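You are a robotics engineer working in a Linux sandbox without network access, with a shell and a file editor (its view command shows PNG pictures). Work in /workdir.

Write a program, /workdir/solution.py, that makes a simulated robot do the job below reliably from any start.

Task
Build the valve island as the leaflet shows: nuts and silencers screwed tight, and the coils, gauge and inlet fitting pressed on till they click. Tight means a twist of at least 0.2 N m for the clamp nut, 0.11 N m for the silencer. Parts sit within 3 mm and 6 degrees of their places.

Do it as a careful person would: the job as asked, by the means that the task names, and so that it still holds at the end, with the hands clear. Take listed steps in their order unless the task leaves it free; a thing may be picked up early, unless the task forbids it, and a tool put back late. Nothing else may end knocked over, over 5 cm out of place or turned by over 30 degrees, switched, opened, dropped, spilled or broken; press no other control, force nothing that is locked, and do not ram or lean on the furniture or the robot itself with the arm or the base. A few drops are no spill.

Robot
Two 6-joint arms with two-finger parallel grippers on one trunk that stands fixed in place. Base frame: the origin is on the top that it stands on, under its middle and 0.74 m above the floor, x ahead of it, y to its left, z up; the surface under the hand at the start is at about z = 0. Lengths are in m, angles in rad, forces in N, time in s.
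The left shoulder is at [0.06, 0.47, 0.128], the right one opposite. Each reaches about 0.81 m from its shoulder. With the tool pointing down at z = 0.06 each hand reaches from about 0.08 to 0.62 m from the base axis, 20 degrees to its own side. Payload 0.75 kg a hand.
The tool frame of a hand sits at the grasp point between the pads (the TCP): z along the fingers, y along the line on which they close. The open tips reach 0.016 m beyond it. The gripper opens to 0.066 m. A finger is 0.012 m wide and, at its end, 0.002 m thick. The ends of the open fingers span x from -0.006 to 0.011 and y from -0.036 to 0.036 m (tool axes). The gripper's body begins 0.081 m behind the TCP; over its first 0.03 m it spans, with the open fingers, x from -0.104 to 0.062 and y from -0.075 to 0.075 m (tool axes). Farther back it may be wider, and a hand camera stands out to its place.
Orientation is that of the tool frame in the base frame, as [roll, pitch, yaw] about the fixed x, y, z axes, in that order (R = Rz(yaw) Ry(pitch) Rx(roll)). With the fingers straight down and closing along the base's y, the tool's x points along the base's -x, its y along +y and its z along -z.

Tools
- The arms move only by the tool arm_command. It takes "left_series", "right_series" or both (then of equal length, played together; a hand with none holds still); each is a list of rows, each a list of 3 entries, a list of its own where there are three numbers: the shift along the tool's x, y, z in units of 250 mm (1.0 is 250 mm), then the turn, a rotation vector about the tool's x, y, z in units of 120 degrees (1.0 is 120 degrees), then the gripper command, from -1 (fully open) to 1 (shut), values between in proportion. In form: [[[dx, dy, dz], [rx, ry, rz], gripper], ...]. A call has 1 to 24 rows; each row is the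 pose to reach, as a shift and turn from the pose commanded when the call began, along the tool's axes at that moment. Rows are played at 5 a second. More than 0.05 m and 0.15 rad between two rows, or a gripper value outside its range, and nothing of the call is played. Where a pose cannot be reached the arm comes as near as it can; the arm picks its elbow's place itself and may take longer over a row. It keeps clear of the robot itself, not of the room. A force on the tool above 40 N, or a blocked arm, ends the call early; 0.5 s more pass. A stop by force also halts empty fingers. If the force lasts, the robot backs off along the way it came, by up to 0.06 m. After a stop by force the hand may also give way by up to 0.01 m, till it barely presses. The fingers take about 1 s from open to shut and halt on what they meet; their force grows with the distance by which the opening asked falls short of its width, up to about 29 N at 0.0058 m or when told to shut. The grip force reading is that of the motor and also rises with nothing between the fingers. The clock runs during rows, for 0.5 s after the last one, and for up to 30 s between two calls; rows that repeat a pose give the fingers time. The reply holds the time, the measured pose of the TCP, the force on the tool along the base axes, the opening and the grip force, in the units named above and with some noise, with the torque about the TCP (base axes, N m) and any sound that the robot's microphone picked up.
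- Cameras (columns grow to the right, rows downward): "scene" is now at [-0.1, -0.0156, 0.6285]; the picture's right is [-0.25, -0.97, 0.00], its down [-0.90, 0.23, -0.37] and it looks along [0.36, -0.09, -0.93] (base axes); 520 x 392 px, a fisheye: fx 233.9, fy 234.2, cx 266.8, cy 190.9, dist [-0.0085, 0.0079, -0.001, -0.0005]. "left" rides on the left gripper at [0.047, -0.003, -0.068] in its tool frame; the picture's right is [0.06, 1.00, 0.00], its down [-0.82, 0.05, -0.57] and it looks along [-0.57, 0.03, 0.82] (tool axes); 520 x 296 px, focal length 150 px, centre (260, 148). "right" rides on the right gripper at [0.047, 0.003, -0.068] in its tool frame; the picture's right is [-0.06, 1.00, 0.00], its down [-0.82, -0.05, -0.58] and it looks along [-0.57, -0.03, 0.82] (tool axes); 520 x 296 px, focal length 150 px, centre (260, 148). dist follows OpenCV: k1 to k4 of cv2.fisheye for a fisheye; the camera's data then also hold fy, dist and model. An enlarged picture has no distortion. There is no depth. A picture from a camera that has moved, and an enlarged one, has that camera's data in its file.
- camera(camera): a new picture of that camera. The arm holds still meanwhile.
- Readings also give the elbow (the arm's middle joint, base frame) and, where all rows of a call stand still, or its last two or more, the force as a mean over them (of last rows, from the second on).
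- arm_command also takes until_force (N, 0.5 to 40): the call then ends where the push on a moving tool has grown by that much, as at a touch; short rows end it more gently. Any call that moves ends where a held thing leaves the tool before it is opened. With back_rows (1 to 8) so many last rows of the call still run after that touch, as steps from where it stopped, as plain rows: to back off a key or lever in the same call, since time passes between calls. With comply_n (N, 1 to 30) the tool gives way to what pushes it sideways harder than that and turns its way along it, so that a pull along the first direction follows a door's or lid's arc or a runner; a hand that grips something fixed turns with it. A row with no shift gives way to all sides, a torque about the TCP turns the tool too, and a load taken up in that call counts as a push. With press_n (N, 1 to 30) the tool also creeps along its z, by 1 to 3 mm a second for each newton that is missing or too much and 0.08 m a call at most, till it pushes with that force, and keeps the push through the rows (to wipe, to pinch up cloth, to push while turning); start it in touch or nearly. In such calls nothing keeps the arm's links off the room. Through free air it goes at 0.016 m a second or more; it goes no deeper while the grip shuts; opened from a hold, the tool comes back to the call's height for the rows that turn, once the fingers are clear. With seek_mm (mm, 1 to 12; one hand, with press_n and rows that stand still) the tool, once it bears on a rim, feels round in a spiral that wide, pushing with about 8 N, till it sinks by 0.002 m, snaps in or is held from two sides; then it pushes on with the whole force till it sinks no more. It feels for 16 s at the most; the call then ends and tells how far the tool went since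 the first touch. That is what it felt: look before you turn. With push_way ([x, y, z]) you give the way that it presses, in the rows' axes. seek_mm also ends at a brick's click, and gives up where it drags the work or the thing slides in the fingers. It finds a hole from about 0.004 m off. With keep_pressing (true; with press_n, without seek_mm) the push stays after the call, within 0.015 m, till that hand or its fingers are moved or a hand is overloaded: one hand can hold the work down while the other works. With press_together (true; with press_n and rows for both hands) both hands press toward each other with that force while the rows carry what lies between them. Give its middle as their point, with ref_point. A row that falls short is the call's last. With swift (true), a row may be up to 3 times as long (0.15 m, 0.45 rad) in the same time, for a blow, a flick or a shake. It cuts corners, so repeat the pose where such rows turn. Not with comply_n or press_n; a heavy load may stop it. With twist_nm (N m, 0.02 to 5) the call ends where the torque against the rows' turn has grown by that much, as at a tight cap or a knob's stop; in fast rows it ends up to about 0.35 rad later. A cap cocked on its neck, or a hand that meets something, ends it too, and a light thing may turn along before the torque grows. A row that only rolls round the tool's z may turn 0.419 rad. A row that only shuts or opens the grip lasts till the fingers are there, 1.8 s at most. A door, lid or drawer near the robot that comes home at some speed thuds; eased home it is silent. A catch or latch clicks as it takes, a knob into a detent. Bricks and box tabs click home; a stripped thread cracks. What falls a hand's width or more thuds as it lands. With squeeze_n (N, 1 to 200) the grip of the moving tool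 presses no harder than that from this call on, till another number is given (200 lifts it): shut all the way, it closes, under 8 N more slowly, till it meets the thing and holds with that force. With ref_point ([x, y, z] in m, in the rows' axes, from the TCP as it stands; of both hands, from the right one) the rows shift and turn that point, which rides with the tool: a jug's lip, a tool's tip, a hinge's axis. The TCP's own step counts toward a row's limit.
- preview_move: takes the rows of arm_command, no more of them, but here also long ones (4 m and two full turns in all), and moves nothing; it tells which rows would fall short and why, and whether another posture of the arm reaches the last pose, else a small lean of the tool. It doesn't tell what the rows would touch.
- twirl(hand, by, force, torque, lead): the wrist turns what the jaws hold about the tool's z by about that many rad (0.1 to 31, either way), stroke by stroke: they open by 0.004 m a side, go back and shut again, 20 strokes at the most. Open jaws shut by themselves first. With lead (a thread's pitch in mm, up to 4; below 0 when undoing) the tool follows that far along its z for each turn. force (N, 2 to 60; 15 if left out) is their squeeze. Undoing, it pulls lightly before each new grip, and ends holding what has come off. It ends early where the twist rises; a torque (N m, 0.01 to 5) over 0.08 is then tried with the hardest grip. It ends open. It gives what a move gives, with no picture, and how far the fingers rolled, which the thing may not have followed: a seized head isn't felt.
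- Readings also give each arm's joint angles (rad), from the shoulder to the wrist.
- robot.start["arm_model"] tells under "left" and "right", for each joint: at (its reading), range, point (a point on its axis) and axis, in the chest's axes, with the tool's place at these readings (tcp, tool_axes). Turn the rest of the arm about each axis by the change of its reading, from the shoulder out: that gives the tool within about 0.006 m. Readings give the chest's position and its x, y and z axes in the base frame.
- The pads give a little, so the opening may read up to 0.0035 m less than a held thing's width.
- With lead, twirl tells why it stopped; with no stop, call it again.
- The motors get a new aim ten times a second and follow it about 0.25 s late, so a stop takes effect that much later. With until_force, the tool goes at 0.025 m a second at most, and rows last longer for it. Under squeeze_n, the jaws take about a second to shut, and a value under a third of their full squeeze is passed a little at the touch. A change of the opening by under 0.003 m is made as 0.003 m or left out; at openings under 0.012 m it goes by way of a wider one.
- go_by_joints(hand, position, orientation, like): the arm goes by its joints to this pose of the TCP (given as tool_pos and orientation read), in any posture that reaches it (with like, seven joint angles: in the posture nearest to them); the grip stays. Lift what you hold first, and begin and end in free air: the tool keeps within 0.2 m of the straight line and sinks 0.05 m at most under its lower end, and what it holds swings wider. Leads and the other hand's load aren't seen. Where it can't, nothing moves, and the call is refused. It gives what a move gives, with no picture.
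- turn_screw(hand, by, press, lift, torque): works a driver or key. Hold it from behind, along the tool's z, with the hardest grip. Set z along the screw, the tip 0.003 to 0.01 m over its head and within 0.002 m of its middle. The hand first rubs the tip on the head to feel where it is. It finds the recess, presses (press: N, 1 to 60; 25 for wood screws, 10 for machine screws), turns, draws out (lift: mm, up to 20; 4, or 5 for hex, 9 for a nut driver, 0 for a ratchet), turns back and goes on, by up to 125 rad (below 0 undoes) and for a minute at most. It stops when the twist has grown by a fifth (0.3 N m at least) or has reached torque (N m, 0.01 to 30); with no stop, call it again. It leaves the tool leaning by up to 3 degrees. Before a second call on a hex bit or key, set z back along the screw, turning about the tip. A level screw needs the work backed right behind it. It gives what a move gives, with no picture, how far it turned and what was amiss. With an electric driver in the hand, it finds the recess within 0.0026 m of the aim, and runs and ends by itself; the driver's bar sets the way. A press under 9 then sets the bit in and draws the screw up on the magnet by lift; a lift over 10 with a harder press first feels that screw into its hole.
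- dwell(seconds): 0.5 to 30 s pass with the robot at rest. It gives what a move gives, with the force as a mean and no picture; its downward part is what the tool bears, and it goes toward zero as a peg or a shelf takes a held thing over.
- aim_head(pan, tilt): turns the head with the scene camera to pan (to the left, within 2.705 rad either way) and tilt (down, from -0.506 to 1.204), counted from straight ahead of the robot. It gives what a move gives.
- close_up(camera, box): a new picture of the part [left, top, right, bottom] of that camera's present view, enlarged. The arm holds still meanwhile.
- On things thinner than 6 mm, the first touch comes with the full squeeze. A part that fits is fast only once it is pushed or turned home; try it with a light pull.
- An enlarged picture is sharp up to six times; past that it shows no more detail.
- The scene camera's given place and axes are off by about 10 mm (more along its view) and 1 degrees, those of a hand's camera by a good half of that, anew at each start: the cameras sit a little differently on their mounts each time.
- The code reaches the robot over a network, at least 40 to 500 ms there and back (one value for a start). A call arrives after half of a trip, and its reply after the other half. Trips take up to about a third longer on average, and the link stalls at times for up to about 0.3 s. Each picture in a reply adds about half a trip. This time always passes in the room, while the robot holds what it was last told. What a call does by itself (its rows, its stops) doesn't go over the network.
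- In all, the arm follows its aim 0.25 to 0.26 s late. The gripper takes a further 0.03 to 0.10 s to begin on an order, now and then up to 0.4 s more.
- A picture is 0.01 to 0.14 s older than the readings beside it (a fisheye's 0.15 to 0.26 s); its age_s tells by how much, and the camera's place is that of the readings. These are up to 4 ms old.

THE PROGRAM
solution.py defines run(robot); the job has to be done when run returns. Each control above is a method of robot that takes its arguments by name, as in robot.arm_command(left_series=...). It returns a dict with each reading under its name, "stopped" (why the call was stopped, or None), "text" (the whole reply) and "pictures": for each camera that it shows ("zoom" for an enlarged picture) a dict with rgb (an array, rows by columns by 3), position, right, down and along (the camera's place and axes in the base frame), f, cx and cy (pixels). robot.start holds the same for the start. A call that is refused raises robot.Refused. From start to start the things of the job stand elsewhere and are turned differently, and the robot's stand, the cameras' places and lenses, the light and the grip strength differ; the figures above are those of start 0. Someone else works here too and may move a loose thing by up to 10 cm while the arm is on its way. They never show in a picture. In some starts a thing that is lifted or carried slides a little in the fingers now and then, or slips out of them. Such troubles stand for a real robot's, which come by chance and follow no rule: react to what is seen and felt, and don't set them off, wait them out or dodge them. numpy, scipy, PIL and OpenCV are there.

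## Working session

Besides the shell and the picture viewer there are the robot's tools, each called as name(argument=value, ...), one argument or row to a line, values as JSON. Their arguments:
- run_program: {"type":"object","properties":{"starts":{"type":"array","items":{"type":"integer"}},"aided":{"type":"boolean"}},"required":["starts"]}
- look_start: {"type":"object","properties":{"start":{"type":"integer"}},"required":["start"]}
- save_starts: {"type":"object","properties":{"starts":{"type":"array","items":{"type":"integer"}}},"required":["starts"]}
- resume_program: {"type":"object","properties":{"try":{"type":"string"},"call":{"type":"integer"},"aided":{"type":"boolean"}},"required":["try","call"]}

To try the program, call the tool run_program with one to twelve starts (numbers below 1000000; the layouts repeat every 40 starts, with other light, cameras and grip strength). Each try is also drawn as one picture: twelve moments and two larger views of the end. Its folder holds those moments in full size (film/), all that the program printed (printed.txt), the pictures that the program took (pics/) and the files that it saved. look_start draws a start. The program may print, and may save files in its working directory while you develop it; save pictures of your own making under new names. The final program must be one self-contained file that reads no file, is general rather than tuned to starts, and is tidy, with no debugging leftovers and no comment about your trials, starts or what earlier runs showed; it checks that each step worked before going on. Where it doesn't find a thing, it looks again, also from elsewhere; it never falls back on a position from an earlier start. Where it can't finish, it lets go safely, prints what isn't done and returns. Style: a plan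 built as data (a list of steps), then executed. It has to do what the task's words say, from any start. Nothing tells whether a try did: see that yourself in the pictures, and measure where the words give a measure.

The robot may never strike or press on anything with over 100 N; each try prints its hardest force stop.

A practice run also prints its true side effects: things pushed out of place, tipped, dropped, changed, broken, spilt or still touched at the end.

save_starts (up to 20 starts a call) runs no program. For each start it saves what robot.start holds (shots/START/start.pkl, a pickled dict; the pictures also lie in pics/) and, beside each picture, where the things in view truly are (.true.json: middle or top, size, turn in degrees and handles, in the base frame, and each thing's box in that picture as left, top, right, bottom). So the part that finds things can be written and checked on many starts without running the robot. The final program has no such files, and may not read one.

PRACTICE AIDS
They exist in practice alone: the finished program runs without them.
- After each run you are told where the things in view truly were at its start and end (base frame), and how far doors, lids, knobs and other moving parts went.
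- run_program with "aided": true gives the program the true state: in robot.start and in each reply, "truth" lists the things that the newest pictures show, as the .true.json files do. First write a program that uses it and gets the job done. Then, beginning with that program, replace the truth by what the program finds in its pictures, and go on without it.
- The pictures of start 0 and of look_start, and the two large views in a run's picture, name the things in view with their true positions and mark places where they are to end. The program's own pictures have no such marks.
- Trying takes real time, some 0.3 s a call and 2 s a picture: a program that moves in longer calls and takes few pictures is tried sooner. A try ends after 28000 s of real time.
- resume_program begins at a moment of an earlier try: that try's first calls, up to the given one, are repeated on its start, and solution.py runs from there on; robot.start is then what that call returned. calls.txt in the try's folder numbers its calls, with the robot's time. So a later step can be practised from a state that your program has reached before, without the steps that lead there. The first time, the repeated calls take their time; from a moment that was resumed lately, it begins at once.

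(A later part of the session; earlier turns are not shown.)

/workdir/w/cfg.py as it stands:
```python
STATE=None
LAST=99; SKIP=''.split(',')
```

run_program(
  starts=[18,19,20,21,23,24,25,26,27,28,30,31],
  aided=true,
)

```text
start 18: the program ran to its end; ended at 3276 s after 1837 calls; force stops 0; side effects: none; picture: runs/029_start18/film.png
truly, at the start (base frame, m): clamp bar middle [0.162, 0.163, 0.005], turned -127.0 degrees; seal plate middle [0.28, 0.437, 0.017], turned -90.0 degrees; blue valve middle [0.178, 0.377, 0.028], turned 142.0 degrees; seal plate middle [0.28, 0.389, 0.017], turned -90.0 degrees; red valve middle [0.388, 0.044, 0.028], turned -127.0 degrees; seal plate middle [0.28, 0.341, 0.017], turned -90.0 degrees; blue valve middle [0.197, -0.007, 0.028], turned -11.0 degrees; seal plate middle [0.28, 0.293, 0.017], turned -90.0 degrees; silver valve middle [0.407, 0.247, 0.028], turned -135.0 degrees; solenoid coil middle [0.37, -0.034, 0.013], turned 100.0 degrees; solenoid coil middle [0.401, -0.08, 0.013], turned 72.0 degrees; solenoid coil middle [0.45, 0.075, 0.013], turned 168.0 degrees; solenoid coil middle [0.363, -0.126, 0.013], turned -6.0 degrees; clamp nut middle [0.373, 0.363, 0.008], turned 35.0 degrees; clamp nut middle [0.442, 0.126, 0.008], turned 88.0 degrees; silencer middle [0.352, -0.417, 0.009], turned -171.0 degrees
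truly, at the end (base frame, m): clamp bar middle [0.286, 0.049, 0.075], turned -90.0 degrees; seal plate middle [0.3, 0.11, 0.035], turned -90.0 degrees; blue valve middle [0.3, 0.11, 0.065], turned -90.0 degrees; red valve middle [0.3, 0.07, 0.065], turned -90.0 degrees; blue valve middle [0.3, 0.03, 0.065], turned -90.0 degrees; seal plate middle [0.3, -0.01, 0.035], turned -90.0 degrees; silver valve middle [0.3, -0.01, 0.065], turned -89.0 degrees; solenoid coil middle [0.315, 0.07, 0.083], turned 1.0 degrees; solenoid coil middle [0.315, 0.03, 0.083], turned 90.0 degrees; solenoid coil middle [0.315, 0.11, 0.083], turned 90.0 degrees; solenoid coil middle [0.315, -0.01, 0.083], turned 91.0 degrees; clamp nut middle [0.286, 0.142, 0.087], turned 95.0 degrees; clamp nut middle [0.286, -0.042, 0.087], turned -16.0 degrees; silencer middle [0.318, -0.088, 0.048], turned -155.0 degrees; silencer middle [0.318, 0.188, 0.048], turned -70.0 degrees; inlet fitting middle [0.294, -0.121, 0.014], turned 55.0 degrees
inlet fitting: the inlet fitting is not where it was
inlet fitting: the inlet fitting is not where it was
inlet fitting: no inlet fitting is to be found
inlet fitting: no hand could take the inlet fitting where it lay
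inlet fitting: no hand could take the inlet fitting where it lay
inlet fitting: the inlet fitting is not where it was
inlet fitting: no inlet fitting is to be found
inlet fitting: no inlet fitting is to be found
not done: inlet fitting

start 19: the program ran to its end; ended at 1932 s after 1455 calls; force stops 2, the hardest at 53 N; side effects: none; picture: runs/029_start19/film.png
truly, at the start (base frame, m): clamp bar middle [0.414, -0.083, 0.005], turned 73.0 degrees; seal plate middle [0.23, 0.437, 0.017], turned -90.0 degrees; blue valve middle [0.413, 0.254, 0.028], turned 146.0 degrees; seal plate middle [0.23, 0.389, 0.017], turned -90.0 degrees; red valve middle [0.318, 0.431, 0.028], turned -78.0 degrees; seal plate middle [0.23, 0.341, 0.017], turned -90.0 degrees; blue valve middle [0.163, 0.177, 0.028], turned 58.0 degrees; seal plate middle [0.23, 0.293, 0.017], turned -90.0 degrees; silver valve middle [0.406, 0.343, 0.028], turned -94.0 degrees; solenoid coil middle [0.077, -0.126, 0.013], turned -143.0 degrees; solenoid coil middle [0.14, 0.043, 0.013], turned -12.0 degrees; solenoid coil middle [0.307, -0.342, 0.013], turned -29.0 degrees; solenoid coil middle [0.236, -0.45, 0.013], turned -93.0 degrees; clamp nut middle [0.201, -0.061, 0.008], turned 6.0 degrees; clamp nut middle [0.399, 0.135, 0.008], turned 160.0 degrees; silencer middle [0.315, 0.112, 0.009], turned 31.0 degrees
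truly, at the end (base frame, m): clamp bar middle [0.236, 0.05, 0.075], turned 90.0 degrees; seal plate middle [0.25, 0.11, 0.035], turned -90.0 degrees; blue valve middle [0.25, 0.11, 0.065], turned -90.0 degrees; red valve middle [0.25, 0.07, 0.065], turned -90.0 degrees; blue valve middle [0.25, 0.03, 0.065], turned -90.0 degrees; seal plate middle [0.25, -0.01, 0.035], turned -90.0 degrees; silver valve middle [0.25, -0.01, 0.065], turned -90.0 degrees; solenoid coil middle [0.265, 0.07, 0.083], turned -92.0 degrees; solenoid coil middle [0.265, 0.11, 0.083], turned -2.0 degrees; solenoid coil middle [0.265, 0.03, 0.083], turned -1.0 degrees; solenoid coil middle [0.265, -0.01, 0.083], turned 0.0 degrees; clamp nut middle [0.236, -0.042, 0.087], turned 180.0 degrees; clamp nut middle [0.236, 0.142, 0.087], turned -128.0 degrees; silencer middle [0.268, 0.188, 0.048], turned 132.0 degrees; silencer middle [0.268, -0.088, 0.048], turned -175.0 degrees; inlet fitting middle [0.231, -0.088, 0.037], turned 34.0 degrees
clamp nut: arm_command was refused: row 1 steps farther than a row can; nothing moved
clamp nut: arm_command was refused: row 1 steps farther than a row can; nothing moved
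clamp nut: arm_command was refused: row 1 steps farther than a row can; nothing moved
clamp nut: the right arm was stopped: stopped in row 4 (right hand): the force on the tool passed its limit at 49 N (the readings are from after the stop); the commanded pose is now the measured one
inlet fitting: the inlet fitting does not sit at its place

start 20: the program ran to its end; ended at 1695 s after 1133 calls; force stops 0; side effects: none; picture: runs/029_start20/film.png
truly, at the start (base frame, m): clamp bar middle [0.131, 0.039, 0.005], turned -116.0 degrees; seal plate middle [0.28, 0.287, 0.017], turned -90.0 degrees; blue valve middle [0.174, 0.244, 0.028], turned -42.0 degrees; seal plate middle [0.28, 0.239, 0.017], turned -90.0 degrees; red valve middle [0.358, -0.302, 0.028], turned -71.0 degrees; seal plate middle [0.28, 0.191, 0.017], turned -90.0 degrees; blue valve middle [0.235, 0.43, 0.028], turned -1.0 degrees; seal plate middle [0.28, 0.143, 0.017], turned -90.0 degrees; silver valve middle [0.432, 0.248, 0.028], turned 109.0 degrees; solenoid coil middle [0.156, -0.315, 0.013], turned 48.0 degrees; solenoid coil middle [0.325, -0.549, 0.013], turned -161.0 degrees; solenoid coil middle [0.457, -0.507, 0.013], turned 73.0 degrees; solenoid coil middle [0.548, -0.281, 0.013], turned -102.0 degrees; clamp nut middle [0.38, 0.015, 0.008], turned -69.0 degrees; clamp nut middle [0.468, 0.006, 0.008], turned 86.0 degrees; silencer middle [0.425, -0.364, 0.009], turned -179.0 degrees
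truly, at the end (base frame, m): clamp bar middle [0.286, -0.099, 0.075], turned -90.0 degrees; seal plate middle [0.3, -0.04, 0.035], turned -90.0 degrees; blue valve middle [0.3, -0.12, 0.065], turned -90.0 degrees; seal plate middle [0.3, -0.079, 0.035], turned 90.0 degrees; red valve middle [0.3, -0.08, 0.065], turned -90.0 degrees; seal plate middle [0.3, -0.12, 0.035], turned 90.0 degrees; blue valve middle [0.3, -0.04, 0.065], turned -90.0 degrees; seal plate middle [0.3, -0.159, 0.035], turned 90.0 degrees; silver valve middle [0.3, -0.16, 0.065], turned -90.0 degrees; solenoid coil middle [0.315, -0.08, 0.083], turned 89.0 degrees; solenoid coil middle [0.315, -0.16, 0.083], turned -90.0 degrees; solenoid coil middle [0.315, -0.12, 0.083], turned 180.0 degrees; solenoid coil middle [0.315, -0.04, 0.083], turned -1.0 degrees; clamp nut middle [0.286, -0.008, 0.087], turned 75.0 degrees; clamp nut middle [0.286, -0.192, 0.087], turned 3.0 degrees; silencer middle [0.318, -0.238, 0.048], turned -160.0 degrees

start 21: the program ran to its end; ended at 2016 s after 1385 calls; force stops 0; side effects: none; picture: runs/029_start21/film.png
truly, at the start (base frame, m): clamp bar middle [0.5, 0.199, 0.005], turned 95.0 degrees; seal plate middle [0.28, 0.337, 0.017], turned -90.0 degrees; blue valve middle [0.464, -0.068, 0.028], turned 91.0 degrees; seal plate middle [0.28, 0.289, 0.017], turned -90.0 degrees; red valve middle [0.325, 0.42, 0.028], turned -83.0 degrees; seal plate middle [0.28, 0.241, 0.017], turned -90.0 degrees; blue valve middle [0.134, 0.248, 0.028], turned 130.0 degrees; seal plate middle [0.28, 0.193, 0.017], turned -90.0 degrees; silver valve middle [0.429, 0.085, 0.028], turned -137.0 degrees; solenoid coil middle [0.361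, -0.06, 0.013], turned -102.0 degrees; solenoid coil middle [0.419, -0.241, 0.013], turned -60.0 degrees; solenoid coil middle [0.44, -0.169, 0.013], turned 102.0 degrees; solenoid coil middle [0.43, -0.506, 0.013], turned -142.0 degrees; clamp nut middle [0.494, 0.025, 0.008], turned -55.0 degrees; clamp nut middle [0.38, 0.015, 0.008], turned -162.0 degrees; silencer middle [0.515, -0.247, 0.009], turned 0.0 degrees
truly, at the end (base frame, m): clamp bar middle [0.286, -0.05, 0.075], turned 90.0 degrees; seal plate middle [0.3, 0.01, 0.035], turned -90.0 degrees; blue valve middle [0.3, -0.07, 0.065], turned -90.0 degrees; red valve middle [0.3, -0.03, 0.065], turned -90.0 degrees; blue valve middle [0.3, 0.01, 0.065], turned -90.0 degrees; seal plate middle [0.3, -0.11, 0.035], turned 90.0 degrees; silver valve middle [0.3, -0.11, 0.065], turned -90.0 degrees; solenoid coil middle [0.315, 0.01, 0.083], turned -179.0 degrees; solenoid coil middle [0.315, -0.07, 0.083], turned 0.0 degrees; solenoid coil middle [0.315, -0.03, 0.083], turned -180.0 degrees; solenoid coil middle [0.315, -0.11, 0.083], turned -90.0 degrees; clamp nut middle [0.286, 0.042, 0.087], turned 24.0 degrees; clamp nut middle [0.286, -0.142, 0.087], turned 37.0 degrees; silencer middle [0.318, 0.088, 0.048], turned 48.0 degrees; silencer middle [0.318, -0.188, 0.048], turned -115.0 degrees; inlet fitting middle [0.281, -0.188, 0.037], turned 33.0 degrees
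gauge: the fingers did not close on the gauge
gauge: the gauge is not where it was
inlet fitting: the inlet fitting does not sit at its place
inlet fitting: the inlet fitting does not sit at its place

start 23: the program ran to its end; ended at 2060 s after 1224 calls; force stops 0; side effects: none; picture: runs/029_start23/film.png
truly, at the start (base frame, m): clamp bar middle [0.352, -0.011, 0.005], turned 94.0 degrees; seal plate middle [0.28, 0.437, 0.017], turned -90.0 degrees; blue valve middle [0.253, 0.492, 0.028], turned -102.0 degrees; seal plate middle [0.28, 0.389, 0.017], turned -90.0 degrees; red valve middle [0.388, 0.376, 0.028], turned -175.0 degrees; seal plate middle [0.28, 0.341, 0.017], turned -90.0 degrees; blue valve middle [0.201, 0.086, 0.028], turned 106.0 degrees; seal plate middle [0.28, 0.293, 0.017], turned -90.0 degrees; silver valve middle [0.507, 0.482, 0.028], turned 69.0 degrees; solenoid coil middle [0.486, 0.001, 0.013], turned -166.0 degrees; solenoid coil middle [0.407, -0.174, 0.013], turned -77.0 degrees; solenoid coil middle [0.166, -0.089, 0.013], turned -52.0 degrees; solenoid coil middle [0.375, -0.266, 0.013], turned -14.0 degrees; clamp nut middle [0.498, 0.214, 0.008], turned -129.0 degrees; clamp nut middle [0.541, -0.021, 0.008], turned -175.0 degrees; silencer middle [0.354, -0.326, 0.009], turned -4.0 degrees
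truly, at the end (base frame, m): clamp bar middle [0.286, 0.05, 0.075], turned 90.0 degrees; seal plate middle [0.3, 0.11, 0.035], turned -90.0 degrees; blue valve middle [0.3, 0.11, 0.065], turned -91.0 degrees; red valve middle [0.3, 0.07, 0.065], turned -91.0 degrees; blue valve middle [0.3, 0.03, 0.065], turned -90.0 degrees; seal plate middle [0.3, -0.01, 0.035], turned -90.0 degrees; silver valve middle [0.3, -0.01, 0.065], turned -90.0 degrees; solenoid coil middle [0.315, 0.11, 0.083], turned 0.0 degrees; solenoid coil middle [0.315, 0.03, 0.083], turned 0.0 degrees; solenoid coil middle [0.315, 0.07, 0.083], turned -90.0 degrees; solenoid coil middle [0.315, -0.01, 0.083], turned 0.0 degrees; clamp nut middle [0.286, 0.142, 0.087], turned -43.0 degrees; clamp nut middle [0.286, -0.042, 0.087], turned 88.0 degrees; silencer middle [0.318, -0.088, 0.048], turned -161.0 degrees; silencer middle [0.318, 0.188, 0.048], turned -115.0 degrees; inlet fitting middle [0.281, -0.088, 0.037], turned 96.0 degrees
clamp bar: no hand could take the clamp bar where it lay
clamp nut: the clamp nut has slipped out of the fingers
inlet fitting: the inlet fitting does not sit at its place
inlet fitting: the inlet fitting does not sit at its place

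start 24: the program ran to its end; ended at 1783 s after 1184 calls; force stops 0; side effects: none; picture: runs/029_start24/film.png
truly, at the start (base frame, m): clamp bar middle [0.452, 0.038, 0.005], turned -91.0 degrees; seal plate middle [0.28, 0.337, 0.017], turned -90.0 degrees; blue valve middle [0.501, 0.316, 0.028], turned -94.0 degrees; seal plate middle [0.28, 0.289, 0.017], turned -90.0 degrees; red valve middle [0.536, 0.193, 0.028], turned 140.0 degrees; seal plate middle [0.28, 0.241, 0.017], turned -90.0 degrees; blue valve middle [0.1, -0.025, 0.028], turned -131.0 degrees; seal plate middle [0.28, 0.193, 0.017], turned -90.0 degrees; silver valve middle [0.413, 0.371, 0.028], turned -169.0 degrees; solenoid coil middle [0.306, -0.521, 0.013], turned -123.0 degrees; solenoid coil middle [0.237, -0.182, 0.013], turned 109.0 degrees; solenoid coil middle [0.16, -0.131, 0.013], turned 30.0 degrees; solenoid coil middle [0.408, -0.281, 0.013], turned 173.0 degrees; clamp nut middle [0.252, -0.103, 0.008], turned -163.0 degrees; clamp nut middle [0.401, 0.074, 0.008], turned -169.0 degrees; silencer middle [0.378, -0.181, 0.009], turned -14.0 degrees
truly, at the end (base frame, m): clamp bar middle [0.286, -0.05, 0.075], turned -90.0 degrees; seal plate middle [0.3, 0.01, 0.035], turned -91.0 degrees; blue valve middle [0.3, 0.01, 0.065], turned -90.0 degrees; red valve middle [0.3, -0.03, 0.065], turned -90.0 degrees; blue valve middle [0.3, -0.07, 0.065], turned -90.0 degrees; seal plate middle [0.3, -0.11, 0.035], turned 90.0 degrees; silver valve middle [0.3, -0.11, 0.065], turned -90.0 degrees; solenoid coil middle [0.315, -0.11, 0.083], turned -1.0 degrees; solenoid coil middle [0.315, -0.03, 0.083], turned 180.0 degrees; solenoid coil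 middle [0.315, 0.01, 0.083], turned 0.0 degrees; solenoid coil middle [0.315, -0.07, 0.083], turned -90.0 degrees; clamp nut middle [0.286, -0.142, 0.087], turned -55.0 degrees; clamp nut middle [0.286, 0.042, 0.087], turned -53.0 degrees; silencer middle [0.318, 0.088, 0.048], turned -121.0 degrees; silencer middle [0.318, -0.188, 0.048], turned -118.0 degrees; inlet fitting middle [0.281, -0.188, 0.037], turned -149.0 degrees
silencer: the right arm was stopped: stopped in row 8 (right hand): the held thing left the tool; the commanded pose is now the measured one
the silencer is not where it was
clamp bar: the clamp bar does not go down to its seat
clamp nut: the right arm was stopped: stopped in row 7 (right hand): the held thing left the tool; the commanded pose is now the measured one
the clamp nut is not where it was

start 25: the program ran to its end; ended at 1467 s after 1356 calls; force stops 1, the hardest at 44 N; side effects: none; picture: runs/029_start25/film.png
truly, at the start (base frame, m): clamp bar middle [0.175, -0.017, 0.005], turned 86.0 degrees; seal plate middle [0.28, 0.287, 0.017], turned -90.0 degrees; blue valve middle [0.539, 0.232, 0.028], turned -42.0 degrees; seal plate middle [0.28, 0.239, 0.017], turned -90.0 degrees; red valve middle [0.365, -0.116, 0.028], turned 143.0 degrees; seal plate middle [0.28, 0.191, 0.017], turned -90.0 degrees; blue valve middle [0.312, 0.394, 0.028], turned -70.0 degrees; seal plate middle [0.28, 0.143, 0.017], turned -90.0 degrees; silver valve middle [0.443, 0.254, 0.028], turned -145.0 degrees; solenoid coil middle [0.444, -0.181, 0.013], turned -89.0 degrees; solenoid coil middle [0.472, -0.095, 0.013], turned 2.0 degrees; solenoid coil middle [0.552, -0.472, 0.013], turned -56.0 degrees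; solenoid coil middle [0.396, -0.313, 0.013], turned -123.0 degrees; clamp nut middle [0.39, 0.004, 0.008], turned -23.0 degrees; clamp nut middle [0.417, 0.107, 0.008], turned -9.0 degrees; silencer middle [0.449, -0.417, 0.009], turned 10.0 degrees
truly, at the end (base frame, m): clamp bar middle [0.271, -0.1, 0.075], turned 81.0 degrees; blue valve middle [0.3, -0.12, 0.066], turned -90.0 degrees; seal plate middle [0.3, -0.16, 0.035], turned -89.0 degrees; red valve middle [0.3, -0.08, 0.066], turned -90.0 degrees; blue valve middle [0.3, -0.04, 0.066], turned -90.0 degrees; seal plate middle [0.3, -0.12, 0.035], turned 90.0 degrees; silver valve middle [0.3, -0.16, 0.066], turned -90.0 degrees; solenoid coil middle [0.444, -0.181, 0.013], turned -89.0 degrees; solenoid coil middle [0.472, -0.095, 0.013], turned 2.0 degrees; solenoid coil middle [0.552, -0.472, 0.013], turned -56.0 degrees; solenoid coil middle [0.396, -0.313, 0.013], turned -123.0 degrees; clamp nut middle [0.39, 0.004, 0.008], turned -23.0 degrees; clamp nut middle [0.417, 0.107, 0.008], turned -9.0 degrees; silencer middle [0.318, -0.238, 0.048], turned -115.0 degrees; silencer middle [0.318, 0.038, 0.048], turned 170.0 degrees; inlet fitting middle [0.281, -0.238, 0.037], turned 150.0 degrees
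seal plate: the seal plate is not where it was
clamp bar: the clamp bar does not sit at its place
clamp bar: the clamp bar does not go down to its seat
clamp bar: the right arm was stopped: stopped in row 4 (right hand): the arm was blocked; the commanded pose is now the measured one
clamp bar: the clamp bar has slipped out of the fingers
clamp bar: no hand could take the clamp bar where it lay
clamp bar: no hand could take the clamp bar where it lay
clamp bar: the clamp bar is not where it was
clamp bar: the right arm was stopped: stopped in row 4 (right hand): the force on the tool passed its limit at 44 N (the readings are from after the stop); the commanded pose is now the measured one
not done: clamp bar
inlet fitting: the manifold is not seen well enough

start 26: the program ran to its end; ended at 1934 s after 1451 calls; force stops 0; side effects: none; picture: runs/029_start26/film.png
truly, at the start (base frame, m): clamp bar middle [0.367, -0.119, 0.005], turned -99.0 degrees; seal plate middle [0.28, 0.287, 0.017], turned -90.0 degrees; blue valve middle [0.449, -0.019, 0.028], turned -159.0 degrees; seal plate middle [0.28, 0.239, 0.017], turned -90.0 degrees; red valve middle [0.416, 0.07, 0.028], turned 157.0 degrees; seal plate middle [0.28, 0.191, 0.017], turned -90.0 degrees; blue valve middle [0.184, -0.092, 0.028], turned 71.0 degrees; seal plate middle [0.28, 0.143, 0.017], turned -90.0 degrees; silver valve middle [0.432, 0.151, 0.028], turned 153.0 degrees; solenoid coil middle [0.483, -0.098, 0.013], turned -158.0 degrees; solenoid coil middle [0.327, -0.556, 0.013], turned -58.0 degrees; solenoid coil middle [0.372, -0.389, 0.013], turned 2.0 degrees; solenoid coil middle [0.462, -0.368, 0.013], turned -31.0 degrees; clamp nut middle [0.499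, -0.288, 0.008], turned 24.0 degrees; clamp nut middle [0.322, -0.291, 0.008], turned -22.0 degrees; silencer middle [0.346, -0.409, 0.009], turned 15.0 degrees
truly, at the end (base frame, m): clamp bar middle [0.286, -0.101, 0.075], turned -90.0 degrees; seal plate middle [0.3, -0.04, 0.035], turned -90.0 degrees; blue valve middle [0.3, -0.04, 0.065], turned -89.0 degrees; seal plate middle [0.3, -0.08, 0.035], turned 90.0 degrees; red valve middle [0.3, -0.08, 0.065], turned -90.0 degrees; blue valve middle [0.3, -0.12, 0.065], turned -90.0 degrees; seal plate middle [0.3, -0.16, 0.035], turned 90.0 degrees; silver valve middle [0.3, -0.16, 0.065], turned -90.0 degrees; solenoid coil middle [0.315, -0.04, 0.083], turned -91.0 degrees; solenoid coil middle [0.315, -0.16, 0.083], turned -1.0 degrees; solenoid coil middle [0.315, -0.12, 0.083], turned 90.0 degrees; solenoid coil middle [0.315, -0.08, 0.083], turned -1.0 degrees; clamp nut middle [0.286, -0.008, 0.087], turned 151.0 degrees; clamp nut middle [0.286, -0.192, 0.087], turned -89.0 degrees; silencer middle [0.318, -0.238, 0.048], turned -175.0 degrees; silencer middle [0.318, 0.038, 0.048], turned 54.0 degrees
silencer: the thread of the silencer has not caught
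silencer: the left arm was stopped: stopped in row 5 (left hand): the held thing left the tool; the commanded pose is now the measured one
the silencer is not where it was
silencer: the silencer is not where it was
clamp bar: no hand could take the clamp bar where it lay
inlet fitting: no hand could take the inlet fitting where it lay
inlet fitting: the inlet fitting is not where it was
inlet fitting: the inlet fitting does not sit at its place

start 27: the program ran to its end; ended at 2274 s after 2062 calls; force stops 4, the hardest at 58 N; side effects: none; picture: runs/029_start27/film.png
truly, at the start (base frame, m): clamp bar middle [0.49, -0.203, 0.005], turned -108.0 degrees; seal plate middle [0.28, 0.287, 0.017], turned -90.0 degrees; blue valve middle [0.122, 0.114, 0.028], turned 43.0 degrees; seal plate middle [0.28, 0.239, 0.017], turned -90.0 degrees; red valve middle [0.384, -0.221, 0.028], turned 154.0 degrees; seal plate middle [0.28, 0.191, 0.017], turned -90.0 degrees; blue valve middle [0.363, 0.261, 0.028], turned 91.0 degrees; seal plate middle [0.28, 0.143, 0.017], turned -90.0 degrees; silver valve middle [0.408, 0.338, 0.028], turned -149.0 degrees; solenoid coil middle [0.433, -0.355, 0.013], turned 7.0 degrees; solenoid coil middle [0.174, -0.522, 0.013], turned -163.0 degrees; solenoid coil middle [0.233, -0.041, 0.013], turned 71.0 degrees; solenoid coil middle [0.414, -0.45, 0.013], turned -116.0 degrees; clamp nut middle [0.561, 0.106, 0.008], turned -135.0 degrees; clamp nut middle [0.182, -0.055, 0.008], turned 79.0 degrees; silencer middle [0.423, -0.056, 0.009], turned -85.0 degrees
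truly, at the end (base frame, m): clamp bar middle [0.286, -0.1, 0.075], turned 90.0 degrees; seal plate middle [0.3, -0.04, 0.035], turned -90.0 degrees; blue valve middle [0.3, -0.12, 0.065], turned -89.0 degrees; seal plate middle [0.3, -0.08, 0.035], turned 90.0 degrees; red valve middle [0.3, -0.08, 0.065], turned -89.0 degrees; seal plate middle [0.3, -0.12, 0.035], turned 90.0 degrees; blue valve middle [0.3, -0.04, 0.065], turned -90.0 degrees; seal plate middle [0.3, -0.16, 0.035], turned -90.0 degrees; silver valve middle [0.3, -0.16, 0.065], turned -90.0 degrees; solenoid coil middle [0.315, -0.08, 0.083], turned 89.0 degrees; solenoid coil middle [0.161, -0.522, 0.013], turned -160.0 degrees; solenoid coil middle [0.315, -0.04, 0.083], turned 0.0 degrees; solenoid coil middle [0.315, -0.12, 0.083], turned -1.0 degrees; clamp nut middle [0.286, -0.008, 0.087], turned -138.0 degrees; clamp nut middle [0.286, -0.192, 0.087], turned 11.0 degrees; silencer middle [0.318, 0.038, 0.048], turned 66.0 degrees
seal plate: the fingers did not close on the seal plate
seal plate: the seal plate is not where it was
clamp bar: the clamp bar does not go down to its seat
clamp nut: the right arm was stopped: stopped in row 10 (right hand): the force on the tool passed its limit at 40 N (the readings are from after the stop); the commanded pose is now the measured one
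coil: no hand could take the coil where it lay
coil: no hand could take the coil where it lay
coil: the coil is not where it was
coil: no hand could take the coil where it lay
coil: no hand could take the coil where it lay
coil: no hand could take the coil where it lay
coil: no hand could take the coil where it lay
coil: no hand could take the coil where it lay
not done: coil

start 28: the program ran to its end; ended at 2160 s after 1124 calls; force stops 0; side effects: none; picture: runs/029_start28/film.png
truly, at the start (base frame, m): clamp bar middle [0.438, 0.007, 0.005], turned -18.0 degrees; seal plate middle [0.28, 0.387, 0.017], turned -90.0 degrees; blue valve middle [0.508, 0.293, 0.028], turned -7.0 degrees; seal plate middle [0.28, 0.339, 0.017], turned -90.0 degrees; red valve middle [0.367, 0.214, 0.028], turned -169.0 degrees; seal plate middle [0.28, 0.291, 0.017], turned -90.0 degrees; blue valve middle [0.389, 0.346, 0.028], turned -13.0 degrees; seal plate middle [0.28, 0.243, 0.017], turned -90.0 degrees; silver valve middle [0.41, 0.446, 0.028], turned -119.0 degrees; solenoid coil middle [0.226, -0.429, 0.013], turned 38.0 degrees; solenoid coil middle [0.228, -0.122, 0.013], turned -24.0 degrees; solenoid coil middle [0.463, -0.389, 0.013], turned 81.0 degrees; solenoid coil middle [0.517, -0.213, 0.013], turned 176.0 degrees; clamp nut middle [0.361, -0.08, 0.008], turned -160.0 degrees; clamp nut middle [0.457, -0.121, 0.008], turned -159.0 degrees; silencer middle [0.459, -0.186, 0.009], turned 91.0 degrees
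truly, at the end (base frame, m): clamp bar middle [0.197, 0.109, 0.052], turned 170.0 degrees; seal plate middle [0.3, 0.06, 0.035], turned -90.0 degrees; blue valve middle [0.3, -0.02, 0.066], turned -90.0 degrees; seal plate middle [0.3, 0.02, 0.035], turned -90.0 degrees; red valve middle [0.3, 0.02, 0.066], turned -90.0 degrees; seal plate middle [0.3, -0.02, 0.035], turned -90.0 degrees; blue valve middle [0.3, 0.06, 0.066], turned -90.0 degrees; seal plate middle [0.3, -0.06, 0.035], turned 90.0 degrees; silver valve middle [0.3, -0.06, 0.066], turned -90.0 degrees; solenoid coil middle [0.226, -0.429, 0.013], turned 38.0 degrees; solenoid coil middle [0.228, -0.122, 0.013], turned -24.0 degrees; solenoid coil middle [0.463, -0.389, 0.013], turned 81.0 degrees; solenoid coil middle [0.517, -0.213, 0.013], turned 176.0 degrees; clamp nut middle [0.361, -0.08, 0.008], turned -160.0 degrees; clamp nut middle [0.457, -0.121, 0.008], turned -159.0 degrees; silencer middle [0.318, 0.138, 0.048], turned -69.0 degrees
clamp bar: the clamp bar does not go down to its seat
clamp bar: the clamp bar has slipped out of the fingers
clamp bar: no hand can bring the clamp bar to its place
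clamp bar: no hand could take the clamp bar where it lay
clamp bar: the clamp bar is not where it was
clamp bar: no hand could take the clamp bar where it lay
clamp bar: no hand could take the clamp bar where it lay
clamp bar: no hand could take the clamp bar where it lay
not done: clamp bar

start 30: the program ran to its end; ended at 1498 s after 1277 calls; force stops 0; side effects: none; picture: runs/029_start30/film.png
truly, at the start (base frame, m): clamp bar middle [0.227, 0.045, 0.005], turned 90.0 degrees; seal plate middle [0.28, 0.287, 0.017], turned -90.0 degrees; blue valve middle [0.398, 0.343, 0.028], turned 107.0 degrees; seal plate middle [0.28, 0.239, 0.017], turned -90.0 degrees; red valve middle [0.466, 0.256, 0.028], turned -43.0 degrees; seal plate middle [0.28, 0.191, 0.017], turned -90.0 degrees; blue valve middle [0.477, 0.096, 0.028], turned 66.0 degrees; seal plate middle [0.28, 0.143, 0.017], turned -90.0 degrees; silver valve middle [0.438, 0.15, 0.028], turned 87.0 degrees; solenoid coil middle [0.245, -0.105, 0.013], turned 45.0 degrees; solenoid coil middle [0.423, -0.136, 0.013], turned -105.0 degrees; solenoid coil middle [0.409, -0.219, 0.013], turned -178.0 degrees; solenoid coil middle [0.487, -0.418, 0.013], turned -9.0 degrees; clamp nut middle [0.394, 0.218, 0.008], turned 57.0 degrees; clamp nut middle [0.43, 0.028, 0.008], turned -179.0 degrees; silencer middle [0.365, -0.162, 0.009], turned 87.0 degrees
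truly, at the end (base frame, m): clamp bar middle [0.285, -0.101, 0.085], turned 90.0 degrees; blue valve middle [0.3, -0.04, 0.066], turned -91.0 degrees; seal plate middle [0.3, -0.16, 0.035], turned -90.0 degrees; red valve middle [0.3, -0.08, 0.066], turned -91.0 degrees; blue valve middle [0.3, -0.12, 0.066], turned -90.0 degrees; seal plate middle [0.3, -0.12, 0.035], turned -90.0 degrees; silver valve middle [0.3, -0.16, 0.066], turned -90.0 degrees; solenoid coil middle [0.245, -0.105, 0.013], turned 45.0 degrees; solenoid coil middle [0.423, -0.136, 0.013], turned -105.0 degrees; solenoid coil middle [0.409, -0.219, 0.013], turned -178.0 degrees; solenoid coil middle [0.487, -0.418, 0.013], turned -9.0 degrees; clamp nut middle [0.394, 0.218, 0.008], turned 57.0 degrees; clamp nut middle [0.43, 0.028, 0.008], turned -179.0 degrees; silencer middle [0.318, 0.038, 0.048], turned 53.0 degrees; silencer middle [0.318, -0.238, 0.048], turned -159.0 degrees; inlet fitting middle [0.281, -0.238, 0.037], turned -146.0 degrees
seal plate: the fingers did not close on the seal plate
seal plate: the seal plate is not where it was
clamp bar: the clamp bar does not sit at its place
clamp bar: the clamp bar does not sit at its place
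clamp bar: the clamp bar does not sit at its place
clamp bar: the clamp bar does not sit at its place
clamp bar: the clamp bar does not sit at its place
clamp bar: the clamp bar does not sit at its place
clamp bar: the clamp bar does not sit at its place
clamp bar: the clamp bar does not sit at its place
not done: clamp bar

start 31: the program ran to its end; ended at 3987 s after 2476 calls; force stops 1, the hardest at 41 N; side effects: none; picture: runs/029_start31/film.png
truly, at the start (base frame, m): clamp bar middle [0.312, 0.15, 0.005], turned 92.0 degrees; seal plate middle [0.23, 0.437, 0.017], turned -90.0 degrees; blue valve middle [0.29, 0.482, 0.028], turned -171.0 degrees; seal plate middle [0.23, 0.389, 0.017], turned -90.0 degrees; red valve middle [0.133, 0.088, 0.028], turned 47.0 degrees; seal plate middle [0.23, 0.341, 0.017], turned -90.0 degrees; blue valve middle [0.198, 0.146, 0.028], turned 177.0 degrees; seal plate middle [0.23, 0.293, 0.017], turned -90.0 degrees; silver valve middle [0.191, 0.234, 0.028], turned 175.0 degrees; solenoid coil middle [0.465, -0.183, 0.013], turned 34.0 degrees; solenoid coil middle [0.307, -0.024, 0.013], turned 105.0 degrees; solenoid coil middle [0.114, -0.066, 0.013], turned 30.0 degrees; solenoid coil middle [0.313, -0.071, 0.013], turned 89.0 degrees; clamp nut middle [0.379, 0.314, 0.008], turned -93.0 degrees; silencer middle [0.395, -0.376, 0.009], turned -142.0 degrees; silencer middle [0.21, -0.438, 0.009], turned 58.0 degrees
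truly, at the end (base frame, m): clamp bar middle [0.236, 0.05, 0.075], turned 90.0 degrees; blue valve middle [0.25, 0.11, 0.065], turned -91.0 degrees; red valve middle [0.25, 0.07, 0.065], turned -90.0 degrees; blue valve middle [0.25, 0.03, 0.065], turned -90.0 degrees; seal plate middle [0.25, -0.01, 0.035], turned -90.0 degrees; silver valve middle [0.25, -0.01, 0.065], turned -90.0 degrees; solenoid coil middle [0.265, -0.01, 0.083], turned 90.0 degrees; solenoid coil middle [0.265, 0.11, 0.083], turned -89.0 degrees; solenoid coil middle [0.265, 0.07, 0.083], turned 1.0 degrees; solenoid coil middle [0.265, 0.03, 0.083], turned -1.0 degrees; clamp nut middle [0.236, 0.142, 0.087], turned -21.0 degrees; clamp nut middle [0.236, -0.042, 0.087], turned -108.0 degrees; silencer middle [0.268, 0.188, 0.048], turned 130.0 degrees; inlet fitting middle [0.231, -0.088, 0.037], turned 142.0 degrees; pressure gauge middle [0.231, 0.188, 0.038], turned -92.0 degrees
silencer: the right arm was stopped: stopped in row 9 (right hand): the held thing left the tool; the commanded pose is now the measured one
the silencer is not where it was
silencer: no silencer is to be found
silencer: no silencer is to be found
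silencer: no silencer is to be found
silencer: no silencer is to be found
silencer: no silencer is to be found
silencer: no silencer is to be found
silencer: no silencer is to be found
not done: silencer
clamp bar: no hand could take the clamp bar where it lay
```

```bash
cd /workdir; ls; ls w; wc -l src/*; cat b.sh build.sh w/res.py; cat w/st.sh w/lg.sh
```

```text
__pycache__
b.sh
build.sh
pics
runs
shots
solution.py
src
start0
w
a.png
b.png
ba.py
ba2.py
base.py
benches
c1.py
c2.py
cal1.py
cal2.py
cal3.py
cal4.py
cal5.py
cal6.py
cfg.py
cu.pkl
dbg
dbg.py
e22.py
e23.py
e24.py
e25.py
e26.py
e27.py
e28.py
e29.py
ed.py
exp1.py
f1.py
f2.py
f3.py
f4.py
full.py
gal.py
j1.py
kin0.py
lay.py
lg.sh
lib.py
lm.py
log.txt
me.py
mkb.py
mont.py
ng.py
ng2.py
o.txt
o1.txt
o2.txt
off.py
p1.py
p2.py
p3.py
p4.py
p5.py
prof
q1.py
r0.png
res.py
room.py
rs.py
rw.py
s1.py
s2.py
sh.py
src_018
src_021
src_022
src_023
src_026
st.sh
sv.py
sv1.py
sv2.py
sv3.py
t1.py
t2.py
t3.py
t4.py
t5.py
t6.py
t7.py
t8.py
t9.py
top.py
tq.sh
tr.py
tr2.py
tt.py
v1.py
v2.py
v3.py
v4.py
v5.py
v6.py
v7.py
vis0.py
why.py
x1.py
x10.py
x11.py
x2.py
x3.py
x4.py
x5.py
x6.py
xc.py
   130 src/10_geometry.py
   243 src/20_shapes.py
   217 src/30_parts.py
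   384 src/40_vision.py
   269 src/50_bench.py
   303 src/60_arm.py
   351 src/70_planning.py
   292 src/80_observer.py
   502 src/85_worker.py
    15 src/90_run.py
    52 src/95_dev.py
  2758 total
#!/bin/bash
# b.sh [RUN CALL [LAST [SKIP]]]
cd /workdir; if [ -n "$1" -a "$1" != - ]; then d=$(ls -d runs/$1* | head -1); echo "STATE='/workdir/$d/st/$2.pkl'"; else echo "STATE=None"; fi > w/cfg.py
echo "LAST=${3:-99}; SKIP='$4'.split(',')" >> w/cfg.py; ./build.sh dev w/cfg.py w/res.py; date
#!/bin/bash
# build.sh final | dev [extra files]
cd /workdir
if [ "$1" = final ]; then cat src/[1-8]*.py src/90*.py | grep -v '#dev$' > solution.py; else shift; cat src/[1-9]*.py "$@" > solution.py; fi
python3 -m py_compile solution.py && wc -l solution.py


def work(worker):
    global MOST_TRIES
    MOST_TRIES=8; broken=False
    for k in range(getattr(DEV,'step',0),len(PLAN)):
        step=PLAN[k]
        if step.part in SKIP or broken and k<18: continue
        DEV.say("STEP",k,step.part)
        if not worker.install(step):
            print("not done:", step.part); DEV.say("FAILED",k,step.part); worker.stand_down(); broken=broken or 2<=k<=10
        DEV.step=k+1; DEV.save(worker)
        if k>=LAST: break
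    worker.stand_down(); DEV.say("END"); verdict(worker)
def run(robot):
  try:
    if STATE: w=DEV.load(robot,STATE)
    else: w=Worker(robot); w.prepare(); DEV.save(w)
    work(w)
  except Exception: DEV.say("CRASH",traceback.format_exc()); print(traceback.format_exc())
def verdict(w):
    M=w.bench.manifold; whole=w.link.picture("scene"); seen={}
    for x in (-.14,-.07,0,.07,.14):
        uv=fisheye_pixels(whole,apply(inv(w.head_correction)@M,cuboid((x-.035,x+.035),(-.035,.035),(0,.05))))
        r=w.link.call("close_up",camera="scene",box=[float(v) for v in (*uv.min(0),*uv.max(0))]); T=r.get('truth') or []
        for t in (T.get('things',[]) if isinstance(T,dict) else T): seen[(t['name'],*t['centre'])]=t
    if not seen: return
    yaw=90*round(np.arctan2(M[1,0],M[0,0])/DEG/90); R=rot(EZ*yaw*DEG); rows=[]
    for s in PLAN:
        if s.again: continue
        c=R@apply(s.T,s.kind.centre); L=[t for t in seen.values() if s.part in t['name'] and norm(np.subtract(t['centre'],c+M[:3,3]))<.025]
        rows.append((s,c,min(L,key=lambda t:norm(np.subtract(t['centre'],c+M[:3,3]))) if L else None))
    o=np.median([np.subtract(t['centre'],c) for s,c,t in rows if t],0); o[2]=.032; out=[]; worst=[0,0]
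    for s,c,t in rows:
        if not t: out.append(s.part+':?'); continue
        e=(np.subtract(t['centre'],c)-o)*1e3; per=360/(1 if s.kind.dial else s.kind.turns); a=(t['yaw']-yaw-s.yaw+per/2)%per-per/2
        if s.thread: a=0
        if norm(e)>1.9 or abs(a)>3 or t['tilt']>3 and t['tilt']<177 or s.finish=='press' and s.kind.turns>4: out.append(f"{s.part}:{np.round(e).astype(int)} y{a:.0f} t{t['tilt']}")
    DEV.say("VERDICT",'; '.join(out))
#!/bin/bash
# st.sh RUN : setbacks and verdicts
for d in /workdir/runs/$1*; do echo "== ${d##*/} $(grep saved $d/log.txt | tail -1 | cut -c1-50)"; grep -E "STEP|SETBACK|FAILED|CRASH|VERDICT|carry_on" $d/log.txt | awk '/STEP/{s=$4;next}{$2="";print "  s" s, $0}' | sed 's/  */ /g; s/\[ /[/g; s/SETBACK //; s/; the commanded.*//; s/stopped in row//' | cut -c1-${2:-150} | uniq -f2 -c | sed 's/^ *1 / /; s/^ \+/ /'; done
#!/bin/bash
# lg.sh RUN from to [exclude regex]
awk -v a=$2 -v b=$3 '{n=substr($1,2)+0; if(n>=a&&n<=b)print}' $(ls -d /workdir/runs/$1* | head -1)/log.txt | grep -v "${4:-zzzz}" | sed 's/  */ /g; s/\[ /[/g' | cut -c1-170
```

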